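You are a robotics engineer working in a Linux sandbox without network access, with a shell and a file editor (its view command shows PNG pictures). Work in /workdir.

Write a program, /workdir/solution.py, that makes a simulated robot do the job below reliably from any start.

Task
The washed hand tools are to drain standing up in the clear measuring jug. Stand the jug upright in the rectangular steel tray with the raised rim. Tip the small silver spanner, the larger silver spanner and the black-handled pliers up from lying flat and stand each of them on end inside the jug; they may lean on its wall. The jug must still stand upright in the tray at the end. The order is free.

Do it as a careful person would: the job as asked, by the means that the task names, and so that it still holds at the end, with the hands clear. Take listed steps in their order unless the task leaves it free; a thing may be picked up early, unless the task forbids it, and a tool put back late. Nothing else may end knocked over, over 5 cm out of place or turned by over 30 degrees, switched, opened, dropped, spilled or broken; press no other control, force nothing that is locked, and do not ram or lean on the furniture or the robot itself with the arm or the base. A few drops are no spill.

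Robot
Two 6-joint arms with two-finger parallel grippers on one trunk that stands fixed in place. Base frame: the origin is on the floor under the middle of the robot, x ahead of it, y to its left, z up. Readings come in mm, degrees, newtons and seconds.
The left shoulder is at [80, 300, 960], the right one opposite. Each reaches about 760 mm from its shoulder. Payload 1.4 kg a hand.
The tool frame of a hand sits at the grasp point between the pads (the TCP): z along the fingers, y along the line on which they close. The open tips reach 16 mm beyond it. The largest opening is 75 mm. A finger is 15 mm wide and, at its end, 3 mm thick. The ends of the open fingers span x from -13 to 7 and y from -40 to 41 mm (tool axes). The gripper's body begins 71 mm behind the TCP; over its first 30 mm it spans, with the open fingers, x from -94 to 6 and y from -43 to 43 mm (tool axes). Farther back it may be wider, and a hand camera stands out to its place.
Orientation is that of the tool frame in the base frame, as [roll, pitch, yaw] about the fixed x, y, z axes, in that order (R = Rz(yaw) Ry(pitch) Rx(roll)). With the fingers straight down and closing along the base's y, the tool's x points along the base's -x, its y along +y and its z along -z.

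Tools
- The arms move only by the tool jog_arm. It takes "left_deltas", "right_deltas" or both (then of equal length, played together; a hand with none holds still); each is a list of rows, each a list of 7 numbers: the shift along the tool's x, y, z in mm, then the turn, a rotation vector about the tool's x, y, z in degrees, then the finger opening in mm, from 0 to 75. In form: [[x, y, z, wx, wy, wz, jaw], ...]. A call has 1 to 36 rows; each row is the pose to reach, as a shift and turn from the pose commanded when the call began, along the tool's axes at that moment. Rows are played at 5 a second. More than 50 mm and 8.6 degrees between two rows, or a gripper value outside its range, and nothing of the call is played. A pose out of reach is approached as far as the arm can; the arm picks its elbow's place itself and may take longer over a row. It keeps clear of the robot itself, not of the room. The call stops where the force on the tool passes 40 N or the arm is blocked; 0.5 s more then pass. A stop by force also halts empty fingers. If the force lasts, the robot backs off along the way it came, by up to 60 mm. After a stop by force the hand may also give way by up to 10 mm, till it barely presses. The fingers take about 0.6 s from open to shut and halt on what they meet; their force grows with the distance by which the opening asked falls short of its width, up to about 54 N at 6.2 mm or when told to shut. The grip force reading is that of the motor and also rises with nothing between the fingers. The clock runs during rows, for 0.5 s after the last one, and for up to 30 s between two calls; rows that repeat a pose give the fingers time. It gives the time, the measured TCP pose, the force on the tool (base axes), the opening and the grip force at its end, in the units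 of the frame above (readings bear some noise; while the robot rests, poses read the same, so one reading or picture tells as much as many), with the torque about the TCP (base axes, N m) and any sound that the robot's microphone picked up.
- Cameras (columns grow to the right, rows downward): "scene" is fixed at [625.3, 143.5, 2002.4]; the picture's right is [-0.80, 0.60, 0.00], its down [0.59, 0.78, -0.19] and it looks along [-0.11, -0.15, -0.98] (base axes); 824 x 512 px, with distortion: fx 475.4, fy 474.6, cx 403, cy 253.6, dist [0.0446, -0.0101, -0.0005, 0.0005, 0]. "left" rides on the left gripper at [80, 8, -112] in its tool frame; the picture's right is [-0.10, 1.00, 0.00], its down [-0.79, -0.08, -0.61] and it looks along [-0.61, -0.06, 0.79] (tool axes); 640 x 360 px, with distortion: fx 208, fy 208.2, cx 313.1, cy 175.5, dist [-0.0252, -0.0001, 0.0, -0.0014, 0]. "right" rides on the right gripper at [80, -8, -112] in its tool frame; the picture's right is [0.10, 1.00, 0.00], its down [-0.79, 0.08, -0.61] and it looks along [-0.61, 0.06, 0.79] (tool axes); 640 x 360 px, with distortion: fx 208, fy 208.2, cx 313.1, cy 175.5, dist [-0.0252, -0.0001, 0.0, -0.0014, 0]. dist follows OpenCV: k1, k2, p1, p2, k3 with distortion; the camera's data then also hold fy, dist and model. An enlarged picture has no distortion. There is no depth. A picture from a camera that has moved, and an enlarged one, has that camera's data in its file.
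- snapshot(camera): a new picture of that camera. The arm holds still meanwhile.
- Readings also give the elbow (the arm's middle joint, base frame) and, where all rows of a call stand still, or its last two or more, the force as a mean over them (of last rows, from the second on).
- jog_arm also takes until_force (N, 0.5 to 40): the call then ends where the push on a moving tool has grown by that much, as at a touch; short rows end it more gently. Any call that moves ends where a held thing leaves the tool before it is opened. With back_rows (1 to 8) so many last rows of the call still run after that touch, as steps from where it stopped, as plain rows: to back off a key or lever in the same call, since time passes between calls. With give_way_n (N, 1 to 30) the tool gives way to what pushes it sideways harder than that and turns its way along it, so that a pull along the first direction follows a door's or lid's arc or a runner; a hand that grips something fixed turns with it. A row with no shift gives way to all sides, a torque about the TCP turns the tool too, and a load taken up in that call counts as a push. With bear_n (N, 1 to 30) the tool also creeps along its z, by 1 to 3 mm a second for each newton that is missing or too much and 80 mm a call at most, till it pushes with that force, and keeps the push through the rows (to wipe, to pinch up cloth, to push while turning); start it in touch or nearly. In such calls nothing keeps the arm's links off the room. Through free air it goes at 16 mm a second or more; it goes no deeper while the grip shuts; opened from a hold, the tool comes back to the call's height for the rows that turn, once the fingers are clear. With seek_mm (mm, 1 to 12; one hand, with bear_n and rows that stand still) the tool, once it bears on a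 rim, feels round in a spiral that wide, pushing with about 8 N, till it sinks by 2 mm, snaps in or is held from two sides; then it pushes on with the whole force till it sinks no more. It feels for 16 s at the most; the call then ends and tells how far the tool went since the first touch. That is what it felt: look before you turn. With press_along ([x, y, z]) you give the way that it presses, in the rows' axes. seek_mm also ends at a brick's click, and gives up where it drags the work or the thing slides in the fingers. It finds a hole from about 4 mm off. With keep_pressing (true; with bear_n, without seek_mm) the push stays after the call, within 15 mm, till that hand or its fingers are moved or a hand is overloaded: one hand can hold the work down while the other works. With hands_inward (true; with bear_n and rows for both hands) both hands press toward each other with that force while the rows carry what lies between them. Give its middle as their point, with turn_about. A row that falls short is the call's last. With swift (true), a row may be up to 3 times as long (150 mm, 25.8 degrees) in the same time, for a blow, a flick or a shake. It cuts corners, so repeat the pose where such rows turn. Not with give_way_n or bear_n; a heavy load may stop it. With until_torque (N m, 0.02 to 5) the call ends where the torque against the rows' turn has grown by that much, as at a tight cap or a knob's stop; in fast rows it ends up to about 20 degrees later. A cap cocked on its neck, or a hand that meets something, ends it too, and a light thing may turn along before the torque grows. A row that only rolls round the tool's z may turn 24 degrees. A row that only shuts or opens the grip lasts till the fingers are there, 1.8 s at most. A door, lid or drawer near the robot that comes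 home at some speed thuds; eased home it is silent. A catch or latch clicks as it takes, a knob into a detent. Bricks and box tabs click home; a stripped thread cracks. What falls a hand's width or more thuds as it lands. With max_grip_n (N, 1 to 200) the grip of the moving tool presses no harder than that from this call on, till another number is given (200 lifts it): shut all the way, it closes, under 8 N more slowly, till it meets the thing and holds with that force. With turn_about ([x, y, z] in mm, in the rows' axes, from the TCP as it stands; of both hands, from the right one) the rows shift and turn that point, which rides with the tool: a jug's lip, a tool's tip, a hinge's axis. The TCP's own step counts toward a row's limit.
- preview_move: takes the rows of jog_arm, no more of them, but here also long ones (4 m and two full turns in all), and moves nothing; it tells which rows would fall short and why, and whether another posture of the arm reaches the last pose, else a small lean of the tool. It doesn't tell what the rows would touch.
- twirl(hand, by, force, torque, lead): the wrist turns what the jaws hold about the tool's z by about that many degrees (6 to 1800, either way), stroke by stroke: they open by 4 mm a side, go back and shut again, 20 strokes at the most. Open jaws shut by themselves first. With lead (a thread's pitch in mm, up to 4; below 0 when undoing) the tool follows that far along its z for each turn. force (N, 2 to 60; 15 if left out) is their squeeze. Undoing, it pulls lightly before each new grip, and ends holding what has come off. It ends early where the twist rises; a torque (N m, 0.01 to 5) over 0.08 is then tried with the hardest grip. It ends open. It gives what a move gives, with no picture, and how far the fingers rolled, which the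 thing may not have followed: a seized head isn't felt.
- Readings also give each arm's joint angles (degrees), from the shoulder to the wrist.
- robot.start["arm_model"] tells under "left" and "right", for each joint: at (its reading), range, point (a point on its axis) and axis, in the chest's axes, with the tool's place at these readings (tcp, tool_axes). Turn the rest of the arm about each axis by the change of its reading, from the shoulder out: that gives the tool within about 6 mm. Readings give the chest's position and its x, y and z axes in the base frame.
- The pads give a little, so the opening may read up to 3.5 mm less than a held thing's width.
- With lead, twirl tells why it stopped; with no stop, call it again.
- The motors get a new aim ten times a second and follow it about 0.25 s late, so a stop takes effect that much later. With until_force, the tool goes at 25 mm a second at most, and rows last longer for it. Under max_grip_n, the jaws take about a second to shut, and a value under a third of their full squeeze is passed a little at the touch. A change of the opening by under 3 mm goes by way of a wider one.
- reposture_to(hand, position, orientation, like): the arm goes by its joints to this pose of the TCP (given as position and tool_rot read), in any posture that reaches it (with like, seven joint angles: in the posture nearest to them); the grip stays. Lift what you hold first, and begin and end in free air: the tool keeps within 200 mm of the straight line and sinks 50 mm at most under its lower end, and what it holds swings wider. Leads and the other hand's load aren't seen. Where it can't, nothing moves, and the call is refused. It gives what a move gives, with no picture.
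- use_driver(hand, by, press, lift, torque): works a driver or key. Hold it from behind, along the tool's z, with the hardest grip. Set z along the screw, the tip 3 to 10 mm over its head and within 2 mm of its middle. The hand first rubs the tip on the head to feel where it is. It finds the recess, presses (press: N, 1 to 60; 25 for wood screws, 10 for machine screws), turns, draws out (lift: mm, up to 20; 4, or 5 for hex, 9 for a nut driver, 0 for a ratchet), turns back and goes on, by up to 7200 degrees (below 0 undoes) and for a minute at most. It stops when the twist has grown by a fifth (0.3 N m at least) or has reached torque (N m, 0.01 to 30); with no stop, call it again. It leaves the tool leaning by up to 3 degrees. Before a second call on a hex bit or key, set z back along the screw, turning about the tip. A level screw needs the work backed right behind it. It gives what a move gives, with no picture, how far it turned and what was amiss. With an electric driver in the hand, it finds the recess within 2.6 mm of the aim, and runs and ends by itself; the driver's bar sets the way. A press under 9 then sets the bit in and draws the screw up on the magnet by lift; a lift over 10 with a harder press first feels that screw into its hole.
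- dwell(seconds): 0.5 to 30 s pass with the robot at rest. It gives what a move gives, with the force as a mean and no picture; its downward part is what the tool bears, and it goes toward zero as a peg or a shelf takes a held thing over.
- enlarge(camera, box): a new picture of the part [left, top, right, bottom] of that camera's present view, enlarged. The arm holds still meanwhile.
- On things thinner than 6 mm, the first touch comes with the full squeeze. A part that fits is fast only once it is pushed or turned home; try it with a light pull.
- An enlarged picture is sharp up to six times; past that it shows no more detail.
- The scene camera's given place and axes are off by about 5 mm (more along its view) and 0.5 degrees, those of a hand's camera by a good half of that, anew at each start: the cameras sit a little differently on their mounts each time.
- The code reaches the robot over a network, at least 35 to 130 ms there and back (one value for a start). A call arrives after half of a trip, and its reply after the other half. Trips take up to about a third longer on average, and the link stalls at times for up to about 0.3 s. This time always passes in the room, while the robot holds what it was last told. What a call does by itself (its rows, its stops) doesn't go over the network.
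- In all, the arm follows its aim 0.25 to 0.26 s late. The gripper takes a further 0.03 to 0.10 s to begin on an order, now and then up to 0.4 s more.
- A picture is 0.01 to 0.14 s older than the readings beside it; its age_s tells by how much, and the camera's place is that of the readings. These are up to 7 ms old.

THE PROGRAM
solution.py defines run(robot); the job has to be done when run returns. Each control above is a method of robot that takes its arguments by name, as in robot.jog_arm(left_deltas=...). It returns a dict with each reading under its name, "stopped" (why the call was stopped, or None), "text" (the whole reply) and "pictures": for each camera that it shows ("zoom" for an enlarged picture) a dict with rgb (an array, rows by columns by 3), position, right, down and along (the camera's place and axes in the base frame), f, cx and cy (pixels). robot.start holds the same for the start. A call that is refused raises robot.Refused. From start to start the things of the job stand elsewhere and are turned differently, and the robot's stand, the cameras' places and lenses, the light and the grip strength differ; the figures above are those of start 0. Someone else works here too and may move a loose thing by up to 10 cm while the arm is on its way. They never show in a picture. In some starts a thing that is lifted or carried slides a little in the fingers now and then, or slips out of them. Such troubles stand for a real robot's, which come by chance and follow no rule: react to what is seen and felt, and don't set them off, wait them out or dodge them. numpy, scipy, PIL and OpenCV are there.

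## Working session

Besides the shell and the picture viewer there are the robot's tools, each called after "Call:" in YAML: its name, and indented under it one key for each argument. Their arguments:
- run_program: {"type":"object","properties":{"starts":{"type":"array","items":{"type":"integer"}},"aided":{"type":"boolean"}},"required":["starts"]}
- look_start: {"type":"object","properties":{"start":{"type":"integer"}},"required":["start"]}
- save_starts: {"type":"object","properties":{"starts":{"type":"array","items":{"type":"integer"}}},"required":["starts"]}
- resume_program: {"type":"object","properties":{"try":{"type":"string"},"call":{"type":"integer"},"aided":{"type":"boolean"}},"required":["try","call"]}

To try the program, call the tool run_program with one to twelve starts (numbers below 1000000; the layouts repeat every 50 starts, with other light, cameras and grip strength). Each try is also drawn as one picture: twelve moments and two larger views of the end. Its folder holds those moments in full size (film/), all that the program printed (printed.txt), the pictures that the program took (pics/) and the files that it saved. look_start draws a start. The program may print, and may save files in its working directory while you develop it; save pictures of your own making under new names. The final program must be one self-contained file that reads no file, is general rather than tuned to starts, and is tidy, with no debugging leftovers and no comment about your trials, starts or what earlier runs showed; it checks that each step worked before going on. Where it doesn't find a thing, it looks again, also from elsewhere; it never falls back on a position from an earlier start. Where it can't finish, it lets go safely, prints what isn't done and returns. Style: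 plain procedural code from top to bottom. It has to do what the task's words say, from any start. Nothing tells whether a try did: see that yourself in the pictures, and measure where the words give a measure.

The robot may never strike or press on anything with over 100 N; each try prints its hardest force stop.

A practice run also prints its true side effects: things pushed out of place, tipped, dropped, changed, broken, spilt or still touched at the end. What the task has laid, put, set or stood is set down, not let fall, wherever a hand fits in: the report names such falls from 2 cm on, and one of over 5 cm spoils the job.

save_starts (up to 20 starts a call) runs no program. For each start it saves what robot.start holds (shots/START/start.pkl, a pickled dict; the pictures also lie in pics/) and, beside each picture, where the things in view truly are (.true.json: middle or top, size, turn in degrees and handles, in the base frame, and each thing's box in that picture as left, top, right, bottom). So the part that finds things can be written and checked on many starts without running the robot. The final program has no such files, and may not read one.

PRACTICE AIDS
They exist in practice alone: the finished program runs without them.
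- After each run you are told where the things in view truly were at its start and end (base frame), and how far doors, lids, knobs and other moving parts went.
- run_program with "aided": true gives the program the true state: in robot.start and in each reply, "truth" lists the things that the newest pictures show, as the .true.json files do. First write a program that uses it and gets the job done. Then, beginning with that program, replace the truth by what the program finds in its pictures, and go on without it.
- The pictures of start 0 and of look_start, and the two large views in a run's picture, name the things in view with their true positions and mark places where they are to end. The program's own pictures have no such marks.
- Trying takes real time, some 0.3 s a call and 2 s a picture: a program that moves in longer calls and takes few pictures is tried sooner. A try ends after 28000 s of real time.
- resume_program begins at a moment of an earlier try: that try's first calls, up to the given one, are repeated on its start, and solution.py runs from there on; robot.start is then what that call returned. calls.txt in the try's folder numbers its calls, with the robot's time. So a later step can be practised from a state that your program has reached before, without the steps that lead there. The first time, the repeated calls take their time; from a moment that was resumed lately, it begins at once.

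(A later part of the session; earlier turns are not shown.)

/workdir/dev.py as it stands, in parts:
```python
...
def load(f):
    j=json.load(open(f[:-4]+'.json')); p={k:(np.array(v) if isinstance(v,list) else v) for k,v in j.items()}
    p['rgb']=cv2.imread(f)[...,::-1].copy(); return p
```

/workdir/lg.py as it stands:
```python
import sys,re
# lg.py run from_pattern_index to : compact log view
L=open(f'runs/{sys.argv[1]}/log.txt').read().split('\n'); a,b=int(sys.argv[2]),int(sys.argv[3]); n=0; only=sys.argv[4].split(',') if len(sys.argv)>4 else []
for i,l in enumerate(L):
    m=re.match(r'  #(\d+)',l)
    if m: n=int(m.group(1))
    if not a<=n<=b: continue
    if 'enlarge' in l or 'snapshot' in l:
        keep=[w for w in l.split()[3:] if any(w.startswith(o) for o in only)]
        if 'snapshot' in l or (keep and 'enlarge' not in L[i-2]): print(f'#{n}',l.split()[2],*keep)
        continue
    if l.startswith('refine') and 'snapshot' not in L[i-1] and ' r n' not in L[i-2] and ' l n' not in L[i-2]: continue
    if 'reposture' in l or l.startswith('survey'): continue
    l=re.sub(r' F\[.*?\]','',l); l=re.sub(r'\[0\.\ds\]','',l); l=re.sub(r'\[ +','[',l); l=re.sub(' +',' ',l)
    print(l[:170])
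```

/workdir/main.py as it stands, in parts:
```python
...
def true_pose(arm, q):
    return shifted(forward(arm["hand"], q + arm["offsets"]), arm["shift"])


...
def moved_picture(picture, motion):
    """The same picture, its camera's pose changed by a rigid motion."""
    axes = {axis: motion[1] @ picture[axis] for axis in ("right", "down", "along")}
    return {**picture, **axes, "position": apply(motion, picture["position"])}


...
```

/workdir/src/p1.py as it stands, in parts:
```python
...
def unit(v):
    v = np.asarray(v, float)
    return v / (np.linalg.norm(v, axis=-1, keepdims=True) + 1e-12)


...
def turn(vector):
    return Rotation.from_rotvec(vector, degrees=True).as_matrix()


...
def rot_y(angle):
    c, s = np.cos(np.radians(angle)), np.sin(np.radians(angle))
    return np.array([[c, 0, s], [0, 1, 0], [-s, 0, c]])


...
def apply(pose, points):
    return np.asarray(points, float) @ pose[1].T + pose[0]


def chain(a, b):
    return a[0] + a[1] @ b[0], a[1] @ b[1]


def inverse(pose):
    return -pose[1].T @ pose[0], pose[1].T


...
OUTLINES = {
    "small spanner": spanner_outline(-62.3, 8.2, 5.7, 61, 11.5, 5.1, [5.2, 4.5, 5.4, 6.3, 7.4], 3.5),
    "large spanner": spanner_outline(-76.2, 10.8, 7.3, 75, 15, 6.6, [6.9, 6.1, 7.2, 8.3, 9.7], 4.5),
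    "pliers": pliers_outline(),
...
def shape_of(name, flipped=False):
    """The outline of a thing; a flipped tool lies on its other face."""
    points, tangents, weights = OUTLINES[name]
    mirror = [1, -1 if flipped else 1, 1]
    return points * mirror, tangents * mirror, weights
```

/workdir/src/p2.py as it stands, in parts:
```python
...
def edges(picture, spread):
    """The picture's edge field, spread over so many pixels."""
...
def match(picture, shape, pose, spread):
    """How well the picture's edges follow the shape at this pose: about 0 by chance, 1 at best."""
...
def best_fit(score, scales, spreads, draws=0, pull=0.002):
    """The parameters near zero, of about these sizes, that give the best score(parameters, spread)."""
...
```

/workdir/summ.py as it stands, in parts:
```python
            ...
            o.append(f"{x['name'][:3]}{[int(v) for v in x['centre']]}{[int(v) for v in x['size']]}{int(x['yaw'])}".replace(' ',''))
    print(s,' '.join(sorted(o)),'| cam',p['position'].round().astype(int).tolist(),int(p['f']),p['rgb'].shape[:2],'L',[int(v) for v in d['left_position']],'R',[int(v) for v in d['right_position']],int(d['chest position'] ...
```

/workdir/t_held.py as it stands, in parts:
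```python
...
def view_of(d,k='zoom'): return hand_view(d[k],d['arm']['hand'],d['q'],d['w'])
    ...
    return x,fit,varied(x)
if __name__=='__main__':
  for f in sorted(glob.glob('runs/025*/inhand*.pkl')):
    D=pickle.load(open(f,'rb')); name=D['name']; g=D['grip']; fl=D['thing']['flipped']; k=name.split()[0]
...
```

View /tmp/a.png

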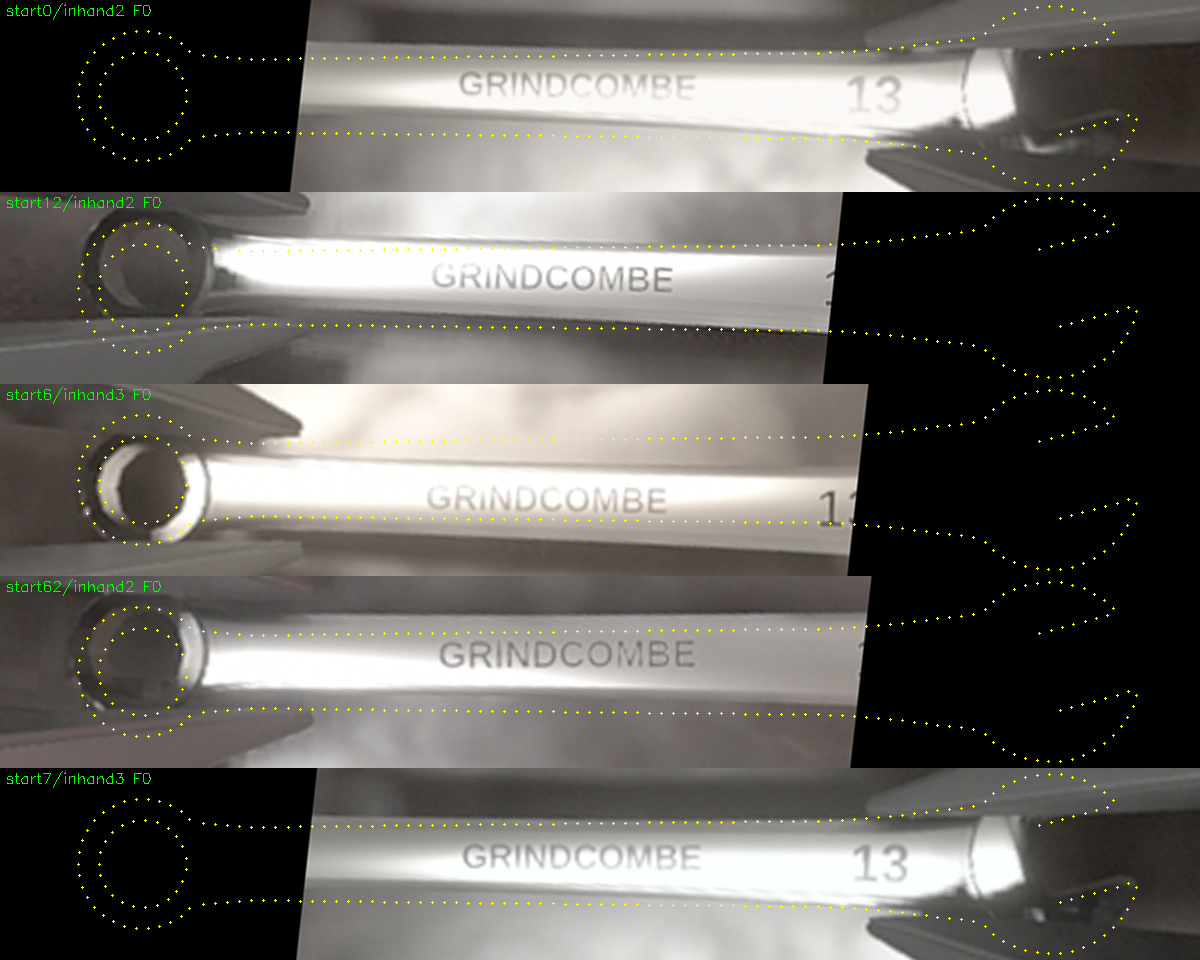

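```bash
cd /workdir; cat > t_held2.py <<'EOF'
from t_held import *
def learned(view,name,flipped,grip,cross=0.3,n=900,near=5):
    P=inverse(grip['pose']); pts=shape_of(name,flipped)[0]; h={'small spanner':3.5,'large spanner':4.5,'pliers':7}[name]
    F=edges(view,0.7); r,c=np.nonzero((np.abs(F)>0.35)&~view['hidden'])
    cam=moved_picture(view,grip['pose'])
    def back(c,r):
        d=cam['along']+np.outer((c-cam['cx'])/cam['f'],cam['right'])+np.outer((r-cam['cy'])/cam['f'],cam['down'])
        return cam['position']+d*((h-cam['position'][2])/d[:,2])[:,None]
    p=back(c,r); a=np.angle(F[r,c])/2; t=unit(back(c+np.cos(a),r+np.sin(a))-p)
    keep=cKDTree(pts[:,:2]).query(p[:,:2])[0]<near
    w=np.abs(F[r,c])*(cross+t[:,1]**2)
    i=np.nonzero(keep)[0]; i=np.random.default_rng(0).choice(i,min(n,len(i)),False,w[i]/w[i].sum())
    return p[i],t[i],np.ones(len(i))
def held2(views,shape,name,grip,draws=1500):
    lying=inverse(grip['pose']); pivot=np.array([0,0,14.0]); axis=lying[1]@unit(grip['foot']-grip['top'])
    def varied(x):
        R=rot_y(-x[0])@turn(x[1]*axis)@turn(x[2]*lying[1][:,2])
        return chain((pivot+R@(x[3]*axis-pivot)+[0,x[4],x[5]],R),lying)
    sc=lambda x,s: np.mean([match(v,shape,varied(x),s) for v in views])
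    x,fit=best_fit(sc,(14,20 if name=='pliers' else 3,2,5,0.7,1.5),(3,1.5,0.7),draws)
    return x,fit,varied(x),sc(np.zeros(6),0.7)
if __name__=='__main__':
  cross,near=map(float,sys.argv[1:3])
  for f in sorted(glob.glob('runs/025*/inhand*.pkl')):
    D=pickle.load(open(f,'rb')); name=D['name']; g=D['grip']; fl=D['thing']['flipped']; k=name.split()[0]
    if 'top' not in D: continue
    shape=learned(view_of(D['lift']),name,fl,g,cross,near=near); out=''
    tilt=lambda P: np.degrees(np.arccos(P[1][2,2]))
    d=D['lift']; l0=d['truth'][k]['tilt']-tilt(chain(true_pose(d['arm'],d['q']),inverse(g['pose'])))
    for tags in (['top'],['top2'],['low']):
        if not all(t in D for t in tags): continue
        d=D[tags[0]]; x,fit,pose,f0=held2([view_of(D[t]) for t in tags],shape,name,g)
        H=true_pose(d['arm'],d['q']); P0=chain(H,inverse(g['pose'])); T=d['truth'].get(k)
        out+=' | %3.0f(%3.0f) r%3.0f s%3.0f f%.2f/%.2f d%2.0f'%(x[0],T['tilt']-tilt(P0)-l0,x[1],x[3],fit,f0,np.linalg.norm(apply(pose,g['foot'])-apply(inverse(g['pose']),g['foot'])))
    print('%-10s %-6s'%(f[9:-4].replace('/inhand',' '),k),out)
EOF
python t_held2.py 0.3 5; echo; python t_held2.py 0.1 6
```

```text
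start0 1   small   | -13(  1) r  1 s -5 f0.17/0.12 d26 |  -2(  1) r  1 s -1 f0.23/0.20 d 4 |  -1(  1) r  2 s  1 f0.39/0.32 d 3
start0 2   large   |  -9( -0) r  0 s -3 f0.26/0.23 d20 |  -2( -0) r  1 s -3 f0.33/0.28 d 6 |  -1( -5) r -1 s  6 f0.25/0.18 d 7
start0 3   pliers  |  -2( -2) r-19 s -0 f0.39/0.25 d 7 |   5( -2) r-20 s  1 f0.40/0.27 d23 | -29(-25) r-73 s -4 f0.57/0.24 d50
start12 1  small   |  -2( -1) r -0 s  7 f0.26/0.22 d 8 |  -4( -0) r -1 s -1 f0.29/0.27 d 8 |   4( -2) r -3 s  8 f0.36/0.25 d12
start12 2  large   |  18(  1) r  0 s  1 f0.31/0.20 d47 |  -0(  1) r -1 s  2 f0.46/0.27 d 4 |  -2( -4) r -0 s  4 f0.30/0.11 d 9
start12 3  pliers  |   0(  0) r -1 s  1 f0.43/0.30 d 2 |  -0(  0) r -1 s  1 f0.48/0.40 d 2 |  -6( -7) r  2 s  2 f0.33/0.20 d18
start6 1   small   |   2(  2) r -1 s  2 f0.24/0.21 d 5 |  -3(  1) r  1 s  2 f0.23/0.18 d13 |  28( -1) r  1 s  4 f0.24/0.21 d55
start6 3   large   |   5(  3) r -2 s  0 f0.26/0.22 d14 |  -7(  2) r  2 s  2 f0.27/0.21 d17 |  -7( -1) r  0 s  2 f0.24/0.15 d19
start6 4   pliers  |  -0(  1) r -0 s  0 f0.41/0.40 d 1 |   1(  1) r  1 s  2 f0.43/0.40 d 4 |  -7( -5) r  5 s  0 f0.33/0.24 d20
start62 1  small   |  -1( -0) r -1 s  0 f0.27/0.21 d 2 |   5(  0) r  1 s  7 f0.31/0.14 d14 |  36( -1) r -1 s -3 f0.42/0.30 d68
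start62 2  large   |  21(  7) r  1 s-13 f0.32/0.11 d50 |  10(  7) r -1 s  1 f0.37/0.13 d25 |  10(  4) r  1 s  2 f0.28/0.06 d26
start62 3  pliers  |   3( -1) r -3 s  1 f0.32/0.28 d 8 |   3( -1) r -1 s  1 f0.38/0.37 d 8 | -43( -1) r-58 s  7 f0.44/0.20 d90
start7 1   small   |   3(  0) r -0 s  4 f0.24/0.19 d 8 |   4( -0) r  0 s  4 f0.34/0.25 d 9 |   8( -3) r -0 s 10 f0.34/0.22 d19
start7 3   large   | -11(  1) r  1 s  0 f0.45/0.40 d29 |  -1(  1) r -1 s  5 f0.54/0.41 d 6 |  18( -3) r  1 s  4 f0.31/0.22 d44
start7 4   pliers  |   2( -0) r  3 s  2 f0.40/0.28 d 7 |  -1(  0) r  4 s  3 f0.43/0.29 d 5 |  -1( -1) r  1 s  3 f0.29/0.22 d 3

start0 1   small   | -21(  1) r  3 s -7 f0.18/0.11 d41 |  -2(  1) r -0 s -1 f0.19/0.16 d 4 |  -1(  1) r -1 s  1 f0.35/0.25 d 3
start0 2   large   | -12( -0) r  0 s -3 f0.22/0.18 d27 |   5( -0) r -0 s  0 f0.24/0.22 d12 | -20( -5) r  0 s  1 f0.22/0.12 d45
start0 3   pliers  |  -1( -2) r-22 s  0 f0.38/0.24 d11 |  -1( -2) r-15 s -1 f0.38/0.25 d 7 | -27(-25) r-75 s 11 f0.62/0.20 d58
start12 1  small   |  -2( -1) r  1 s  6 f0.21/0.16 d 7 |  -5( -0) r -1 s -1 f0.23/0.20 d 9 |   4( -2) r -1 s  8 f0.27/0.15 d12
start12 2  large   | -13(  1) r -1 s -2 f0.27/0.14 d30 |   1(  1) r  0 s  2 f0.38/0.19 d 4 |  -3( -4) r  0 s  4 f0.23/0.07 d11
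start12 3  pliers  |   0(  0) r -1 s  2 f0.39/0.28 d 2 |   1(  0) r -0 s  1 f0.42/0.35 d 3 | -15( -7) r-52 s -6 f0.42/0.17 d11
start6 1   small   |   1(  2) r  1 s  1 f0.23/0.18 d 2 |   0(  1) r -1 s  1 f0.22/0.17 d 1 |  -0( -1) r -1 s  3 f0.21/0.16 d 6
start6 3   large   |   7(  3) r -2 s  2 f0.23/0.17 d18 |  -5(  2) r  2 s  3 f0.25/0.20 d14 |  -7( -1) r  0 s  3 f0.25/0.13 d18
start6 4   pliers  |   1(  1) r  0 s  1 f0.37/0.37 d 4 |   3(  1) r  2 s  3 f0.40/0.34 d 7 |  -2( -5) r  3 s  2 f0.31/0.21 d 9
start62 1  small   |  -2( -0) r -0 s  0 f0.22/0.17 d 5 |   4(  0) r -0 s  6 f0.22/0.08 d12 |  -3( -1) r -1 s  0 f0.30/0.22 d 5
start62 2  large   |  21(  7) r  0 s-13 f0.27/0.07 d50 |   9(  7) r  0 s  1 f0.30/0.08 d24 |   6(  4) r -1 s  1 f0.26/0.03 d16
start62 3  pliers  |   0( -1) r -3 s  1 f0.30/0.26 d 2 |  -0( -1) r -2 s  0 f0.36/0.36 d 0 | -19( -1) r-49 s  1 f0.29/0.20 d23
start7 1   small   |   2(  0) r  0 s  4 f0.17/0.13 d 5 |  -2( -0) r  1 s  1 f0.27/0.18 d 3 |  -0( -3) r -1 s  3 f0.24/0.09 d 4
start7 3   large   |  -4(  1) r -0 s  1 f0.34/0.29 d11 |   1(  1) r -1 s  3 f0.38/0.29 d 4 |  19( -3) r  2 s  4 f0.22/0.13 d45
start7 4   pliers  |   3( -0) r  4 s  2 f0.34/0.23 d11 |  -3(  0) r  6 s  2 f0.38/0.25 d 9 |   1( -1) r  3 s  3 f0.25/0.17 d 5
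```

```bash
cd /workdir
python hi.py 022_start3 | tail -12; grep -n "plan_\|find_edge" runs/022_start3/log.txt | tail -12 | cut -c1-150; python lg.py 025_start7 148 162 large | cut -c1-130;  python lg.py 025_start12 258 290 pliers | cut -c1-130 | grep -v " n1 .*g0\.[0-9] $"
```

```text
159 plan_rake(large 190) -> (([614.6 336.7 916.8],.),[-100.1 -13.7 0. ],75,[507.4 322. 277.8]) 
161 hover(large {place:[596.5 334.2 277.8] ([614.6 336.7 916.8],.)) -> (0.72,([614.6 336.7 916.8],.)) 
175 rake -> None 
181 plan_pick(large) -> grip(a12 b0 [-57.9 0. 16.7]) 
184 hover(large {place:[505.8 322.5 278.5] ([497.3 379.8 916.7],.)) -> (0.78,([498.3 378.9 916.7],.)) 
198 still_there(jug) -> True 
199 INHAND top large a12 b0 x-58 F0 lean -9 tilt pred 99 true 99 centre err out -2 side -5 z -2 foot -4 az -48
219 lower_into_jug -> -4.63 
220 INHAND low large a12 b0 x-58 F0 lean 6 tilt pred 84 true 74 centre err out -17 side -8 z 2 foot 4 az -48
226 change_in_jug -> 5218.50 
226 put_in_jug -> None 
jug[593,-72,976]y-107t0z904 small[600,-63,962]y-8t47z907 large[596,-65,981]y126t56z907 pliers[724,162,905]y84t0z898
370:plan_relay(left pliers) -> None [0.0s]
371:plan_relay(right pliers) -> None [0.0s]
372:plan_passing(left right pliers) -> None [0.1s]
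373:plan_rake(left pliers 190) -> None [0.0s]
374:plan_rake(right pliers 190) -> None [0.0s]
375:plan_pick(left pliers) -> None [0.0s]
376:plan_pick(right pliers) -> None [0.0s]
377:plan_relay(left pliers) -> None [0.0s]
378:plan_relay(right pliers) -> None [0.0s]
379:plan_passing(left right pliers) -> None [0.1s]
380:plan_rake(left pliers 50) -> None [0.0s]
381:plan_rake(right pliers 50) -> None [0.0s]
 #148 t225.4 l n11 err [-1.5 0.7 3. ] [-0.4 -0.5 0.5] at [523.4 379.5 964.7] w37.6/38 g0.0 
#149 left large[524,435,904]y-91t1z898
seen_from_hand(left large spanner {place:[525.4 433.5 269.6],flipped:False,fit:0.83} ([524.9 378.8 916.7],.)) -> (0.70,([525. 376.
 #150 t227.8 l n8 err [-0.4 0.6 0.5] [-0.5 0.1 0.5] at [524.6 376.3 933.3] w37.6/38 g0.1 
 #151 t228.5 l n1 err [-0.9 0.8 0.4] [-0.5 0.1 0.5] at [524.2 376.3 932.9] w37.6/38 g0.0 
 #152 t229.3 l n1 err [0.2 0.6 1.8] [-0.4 -0.2 0.4] at [525.6 376.2 930.4] w37.6/38 g0.1 
 #153 t230.1 l n1 err [0.3 0.9 2.1] [-0.4 -0.2 0.5] at [526. 377. 926.8] w37.6/38 g0.1 
 #154 t230.8 l n1 err [-0.8 0.5 0.4] [-0.4 0. 0.4] at [524.7 376.3 921.1] w37.6/38 g0.1 
 #155 t231.6 l n1 err [0.6 0.2 2.4] [-0.4 -0.3 0.5] at [525.6 376.2 918.6] w37.6/38 g0.1 
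 #156 t232.3 l n1 err [0.8 0.8 5.6] [-0.3 -0.4 0.4] at [525.9 376.5 917.9] w37.6/38 g0.1 
 #157 t233.1 l n1 err [0.2 1.9 9.4] [0.9 -0.4 0.3] at [525.9 377.7 917.8] w37.6/38 g0.1 
 #158 t233.9 l n1 err [0.3 1.5 13. ] [1.6 -0.4 0. ] at [525.7 378. 917.6] w37.6/38 g0.8 
lower_to_touch(left 894.65 11) -> True 
touch_bench(left ([525. 376.1 916.7],.)) -> True 
 #159 t234.8 l n1 err [-1.6 1.8 13.3] [1.8 -0.4 0.1] at [524. 377.8 917.6] w17.3/0 g53.0 
 #160 t237.6 l n11 err [0.1 -1.1 -1. ] [0.3 -0.8 0.1] at [525.3 375.3 957.5] w0.0/0 g40.3 stopped in row 11 (left hand): the held 
pick_up(left large spanner grip(a24 b0 [54.7 -0. 16.7])) -> the large spanner slipped out of the fingers 
put_in_jug(left large spanner grip(a24 b0 [54.7 -0. 16.7])) -> the large spanner slipped out of the fingers 
#161 right large[525,431,904]y-91t1z898
#162 right large[525,431,904]y-91t1z898
lower_to_touch(left 896.36 11) -> True 
touch_bench(left ([565.6 519. 918.4],.)) -> True 
 #264 t374.5 l n1 err [1.1 1. 13.1] [0.6 -0.8 -0.1] at [567.2 520.8 923.4] w9.0/0 g55.5 
 #265 t377.5 l n11 err [-0.1 -0.7 2.2] [0.1 -0.2 -0.2] at [566.2 518.6 962.3] w0.0/0 g42.7 stopped in row 11 (left hand): the held
pick_up(left pliers grip(a10 b-20 [-37.3 -21.8 18.4])) -> the pliers slipped out of the fingers 
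 #266 t383.4 l n26 err [2.7 2.6 -0.2] [0. 0.3 -0.3] at [175.6 580.8 1087.8] w0.0/0 g43.0 
 #267 t385.5 l n8 err [0.7 1.1 0.1] [-0. 0.5 -0.7] at [129.1 548.8 1086.9] w0.0/0 g43.0 
#269 scene pliers[608,484,905]y-84t0z898
plan_pick(left pliers) -> None 
plan_pick(right pliers) -> None 
plan_relay(left pliers) -> (grip(a0 b-20 [-39.7 -21.8 17.8]),[560. 460. 315.]) 
 #272 t392.8 l n26 err [-3.2 0.6 5.1] [0.1 -0.5 0.5] at [505.7 559.6 999. ] w37.9/38 g0.2 
 #273 t394.8 l n7 err [-3.6 0.3 4.3] [-0.2 -0.1 0.6] at [559.2 517.3 966.8] w37.9/38 g0.1 
#274 left pliers[608,484,905]y-84t0z898
seen_from_hand(left pliers {place:[588.4 479.1 275.4],flipped:False,fit:0.69} ([563. 516.6 917.8],.)) -> (0.55,([552.5 516. 917.8]
 #275 t397.3 l n8 err [-0.9 -0.5 -5.9] [-0.4 0.7 -0.1] at [551.7 515.5 926.9] w37.9/38 g0.1 
lower_to_touch(left 895.77 11) -> True 
touch_bench(left ([552.5 516. 917.8],.)) -> True 
 #286 t407.0 l n1 err [-0.2 0.7 11.7] [0.4 -0.4 -0. ] at [553. 517.3 913.2] w0.0/0 g41.9 
 #287 t409.8 l n11 err [0.4 -1.3 3.2] [0.1 -0.5 -0.4] at [552.9 514.9 966.4] w38.1/38 g0.0 
pick_up(left pliers grip(a0 b-20 [-39.7 -21.8 17.8])) -> the fingers missed the pliers 
 #288 t415.6 l n26 err [2.5 1. 0.4] [-0.2 0.2 -0.5] at [165. 571. 1089.6] w38.1/38 g0.0 
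 #289 t417.6 l n7 err [1.5 1.4 1.1] [-0. 0.2 -0.5] at [129.8 549.5 1088.1] w38.1/38 g0.0 
```

```bash
cd /workdir; cat t_stress.py; grep -n "refine(pic jug\|best_find(jug" runs/022_start0/log.txt | cut -c1-120 | tail -22 | head -12; python lg.py 025_start0 44 60 jug | cut -c1-130
```

```text
from t_jug import *
def arms_for(rng,k):
    A={h:new_arm(h) for h in SIDE}
    if k>=20:
        for a in A.values(): a['offsets']=rng.normal(size=6)*[.5,.5,.5,2.5,2,2.5]; a['shift']=rng.normal(size=3)*[9,7,4]
    return A
def solve(w,A):
    o=[]
    for it in range(22):
        waiting=[n for n in TOOLS if n in w['things']]
        if not waiting: return True,o
        p=plan_tools(w,A)
        if p is None: return False,o+['FAIL',{n:w['things'][n]['place'].round().astype(int).tolist() for n in waiting},w['edge'],w['things']['jug']['place'].round().tolist()]
        act,a,n,r=p; h='R' if a['hand']=='right' else ''
        if act is put_in_jug:
            g=r[0]; P=plan_standing(w,a,n,g)[1]; w['standing'][n]=w['things'].pop(n); w['standing'][n]['pose']=chain(inverse(on_bench(w['things']['jug']['place'])),P); o.append(h+n[0]+(f"b{g['roll']}" if g['roll'] else ''))
        elif act is relay: o.append(f"{h}{n[0]}:lay({np.linalg.norm(r[1][:2]-w['things'][n]['place'][:2]):.0f})"); w['things'][n]['place']=r[1]
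        else: o.append(f"{h}{n[0]}:rake{r[2]}({np.linalg.norm(r[3][:2]-w['things'][n]['place'][:2]):.0f})"); w['things'][n]['place']=r[3]
    return False,o
def case(k,movable=TOOLS+('tray','jug')):
    rng=np.random.default_rng(k); w=layout(k%20); A=arms_for(rng,k); T=w['things']; n=''
    if k%20==3: T['tray']['place']=np.array([636,-96,-74.])
    for m in TOOLS: T[m]['flipped']=bool(rng.integers(2)) and m!='pliers'
    if k>=20:
        n=movable[rng.integers(len(movable))]; p0=T[n]['place']
        for _ in range(500):
            ang=rng.uniform(0,6.283); p=p0+np.r_[rng.uniform(30,100)*np.array([np.cos(ang),np.sin(ang)]),rng.uniform(-70,70)]
            pts=apply(on_bench(p),shape_of(n,T[n]['flipped'])[0][::2])
            if pts[:,0].min()>w['edge']+8 and clearance(w,pts,all_but(n))>3 and pts[:,0].max()<w['edge']+(340 if n in TOOLS else 320): T[n]['place']=p; break
    for a in nearer_first(A,T['jug']):
        p=plan_jug(w,a)
        if p: T['jug']['place']=p[1]+np.r_[rng.normal(size=2)*5,0]; return w,A,n
    return None,A,(n,T['jug']['place'],T['tray']['place'])
if __name__=='__main__':
    for k in range(int(sys.argv[1]),int(sys.argv[2])):
        t=time.time(); w,A,n=case(k)
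        if w is None: print(k,'no jug plan',n); continue
        ok,o=solve(w,A)
        if k<20 or not ok or len(o)>7: print(k,n[:2],ok,*o,f'{time.time()-t:.0f}s',flush=True)
913:refine(pic jug [680. 486. 48.] False) -> (0.14,[674.4 483.7 49. ]) [0.0s]
914:refine(pic jug [694. 454. 30.] False) -> (0.12,[690.6 454.8 28.6]) [0.0s]
915:refine(pic jug [550. -30. 294.] False) -> (0.09,[549.7 -23.2 291.5]) [0.0s]
916:best_find(jug (pic) {4.0:.,142.0:.}) -> None [0.5s]
917:refine(pic jug [566. -24. 336.] False) -> (0.22,[560.4 -22.3 336.3]) [0.0s]
918:refine(pic jug [540. -18. 342.] False) -> (0.24,[550.3 -14.9 337.4]) [0.0s]
919:refine(pic jug [552. 192. 324.] False) -> (0.18,[548.6 190.2 322.7]) [0.0s]
920:refine(pic jug [404. 76. 312.] False) -> (0.21,[405.7 76.9 310.8]) [0.0s]
921:refine(pic jug [ 610. -134. 324.] False) -> (0.15,[ 611.6 -134.4 322.6]) [0.0s]
922:refine(pic jug [554. -22. 144.] False) -> (0.26,[553.4 -16.8 145.7]) [0.0s]
923:refine(pic jug [790. 188. 330.] False) -> (0.24,[791.6 191.2 332.3]) [0.0s]
924:refine(pic jug [774. 198. 228.] False) -> (0.18,[782. 190.7 231.1]) [0.0s]
CAL left [-0.5 0.3 0.1 0.6 -1. 2.8] [4. -4.6 -3.3] (0.43,0.53)
calibrate_hand(left) -> True [2.8s]
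plan_jug(right) -> (([-10.3 56.1 140. ],.),[523.5 6.5 36.7]) 
 #46 t83.2 r n24 err [-1.3 -3.3 3.3] [0. -0.2 -0.7] at [557.5 -219.7 1108.3] w50.0/50 g0.0 
#47 scene jug[609,-238,972]y36t0z900
refine(pic jug [601.1 -255.5 36.7]) -> (0.60,[601. -254.8 36.3]) 
still_there(right jug) -> True 
 #48 t86.0 r n10 err [0.5 -1.4 -3.8] [0.1 0.7 -0.2] at [560.1 -217.6 1036.7] w50.0/50 g0.0 
 #49 t87.2 r n1 err [0.3 -0.9 -4. ] [0.2 0.7 -0.3] at [559.8 -217.6 1035.7] w0.0/0 g41.7 
 #50 t88.3 r n1 err [0.3 -0.9 -4. ] [0.2 0.7 -0.3] at [560. -217.6 1036.7] w30.0/30 g0.0 
 #51 t90.9 r n10 err [1.1 -1.4 -6.8] [-0.1 0.5 -0.1] at [560.4 -217.7 1098.1] w30.0/30 g0.1 
move_jug(right ([-10.3 56.1 140. ],.) [523.5 6.5 36.7]) -> the fingers missed the jug's wall 
 #52 t96.4 r n24 err [0.1 -1.4 0.8] [0.3 -0.3 0.4] at [143.2 -557.4 1089.3] w30.0/30 g0.0 
#54 scene jug[663,-157,972]y42t0z900
#60 scene jug[663,-157,972]y42t0z900
```

```bash
cd /workdir; grep -n "^CAL\|find_edge" runs/022_start3/log.txt | cut -c1-150; grep "refine(pic pliers\|refine(pic tray\|refine(pic jug" runs/022_start3/log.txt | tail -3 | cut -c1-120; cat t_jug.py | head -30
```

```text
34:find_edge((pic,pic,pic,pic)) -> 474.00 [0.2s]
57:CAL right [0.7 0.4 0.1 1.2 2.1 0.5] [-0.   0.7  0.8] (0.45,0.66)
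83:CAL left [-0.3  1.  -0.9 -3.8 -2.2  0.6] [-18.8   5.1   0.7] (0.48,0.56)
refine(pic tray [635.2 -96.3 105.4] False (5,5,4) 300) -> (0.87,[635.2 -96.3 105.4]) [0.1s]
refine(pic jug [598. -57.7 254. ] False (5,5,4) 300) -> (0.42,[598. -57.7 254. ]) [0.1s]
refine(pic pliers [744.3 161.6 83.1] False (5,5,4) 300) -> (0.70,[744.3 161.7 83.1]) [0.1s]
from t_find import *
import json
def layout(s):
    t=json.load(open(f'shots/{s}/pics/000_scene.true.json'))['things']; T={}; edge=None
    for x in t:
        n={'measuring jug':'jug','circlip pliers':'pliers','drying tray':'tray'}.get(x['name'])
        if x['name']=='spanner': n='small' if x['size'][0]<160 else 'large'
        if n and 'centre' in x: T[n]=x
        if x['name']=='spanners drawer': edge=x['handles'][0][0]+15
    w={'things':{N[k]:{'place':true_place(T,k),'flipped':False} for k in T},'edge':edge,'standing':{},'failed grips':{n:[] for n in TOOLS},'setbacks':dict.fromkeys(TOOLS,0)}
    if 'tray' not in w['things']: w['things']['tray']={'place':np.array([620,-40,0.]),'flipped':False}
    if edge is None: w['edge']=w['things']['pliers']['place'][0]-250
    return w
if __name__=='__main__':
  print(apply(forward('left',PARKED),hand_points(75)).min(0),forward('left',PARKED)[0])
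  for s in range(20):
    w=layout(s); a=new_arm('right'); t=time.time(); p=plan_jug(w,a)
    if p is None: print(s,None); continue
    j=w['things']['jug']['place']; tray=on_bench(w['things']['tray']['place'])[0]
    print(s,int(w['edge']),len(pinches(w,a)),'ang',int(azimuth(p[0][0])),'tilt',int(np.degrees(np.arccos(-p[0][1][2,2]))),'twist',p[1][2]-j[2],'handle',int(wrap(p[1][2]-azimuth(tray-arm_base('left')))),joints_for(a,chain(on_bench(j),p[0])),joints_for(a,chain(on_bench(p[1]),p[0])),round(time.time()-t,1),[None if v is None else int(np.linalg.norm(v[0]-tray)) for v in [viewpoint(w,a,tray,r) for r in(-80,0,80)]])
```

```bash
cd /workdir; grep -n "refine(pic jug.*300)" runs/022_start0/log.txt | cut -c1-130; grep -A14 "#308" runs/022_start0/log.txt | grep "jug \[" | cut -c1-130; for r in 025_start12 025_start0 025_start6 025_start7 025_start62 022_start1 022_start2 022_start5; do echo $r $(grep "refine(pic jug.*300)" runs/$r/log.txt | sed 's/.*-> (\([0-9.]*\),.*/\1/' | tr '\n' ' '); done
```

```text
39:refine(pic jug [ 601.1 -255.5  36.7] False (5,5,4) 300) -> (0.61,[ 601.1 -255.4  36.7]) [0.1s]
65:refine(pic jug [ 601.1 -255.4  36.7] False (5,5,4) 300) -> (0.61,[ 601.1 -255.5  36.7]) [0.1s]
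104:refine(pic jug [523.5  6.5 36.7] False (5,5,4) 300) -> (0.57,[522.3  7.  35.5]) [0.1s]
173:refine(pic jug [522.3  7.  35.5] False (5,5,4) 300) -> (0.53,[522.4  6.9 35.4]) [0.1s]
239:refine(pic jug [522.4  6.9 35.4] False (5,5,4) 300) -> (0.50,[522.7  6.7 35.4]) [0.1s]
255:refine(pic jug [522.7  6.7 35.4] False (5,5,4) 300) -> (0.49,[522.8  6.7 35.5]) [0.1s]
302:refine(pic jug [522.8  6.7 35.5] False (5,5,4) 300) -> (0.49,[522.8  6.7 35.5]) [0.1s]
334:refine(pic jug [522.8  6.7 35.5] False (5,5,4) 300) -> (0.49,[522.8  6.7 35.5]) [0.1s]
349:refine(pic jug [522.8  6.7 35.5] False (5,5,4) 300) -> (0.49,[522.8  6.7 35.5]) [0.1s]
395:refine(pic jug [522.8  6.7 35.5] False (5,5,4) 300) -> (0.49,[522.8  6.7 35.5]) [0.1s]
460:refine(pic jug [522.8  6.7 35.5] False (5,5,4) 300) -> (0.14,[520.4 10.9 37.9]) [0.1s]
refine(pic jug [522.8  6.7 35.5] False (5,5,4) 300) -> (0.14,[520.4 10.9 37.9]) [0.1s]
refine(pic jug [766. 200. 300.] False) -> (0.20,[764. 202.5 301.6]) [0.0s]
refine(pic jug [ 720. -402. 132.] False) -> (0.20,[ 720.8 -402.4 133.9]) [0.0s]
025_start12 0.52 0.51 0.49 0.46 0.46 0.42 0.43 0.43 0.42 0.33
025_start0 0.61 0.61 0.04 0.49 0.48 0.44 0.44 0.41
025_start6 0.59 0.59 0.47 0.45 0.45 0.42 0.42 0.37
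025_start7 0.58 0.58 0.44 0.44 0.44 0.40 0.40 0.36
025_start62 0.58 0.57 0.44 0.40 0.57 0.53 0.53 0.52 0.52 0.48
022_start1 0.64 0.64 0.56 0.54 0.55 0.48 0.40
022_start2 0.68 0.68 0.56 0.53 0.53 0.50
022_start5 0.54 0.54 0.58 0.57 0.56 0.49 0.49
```

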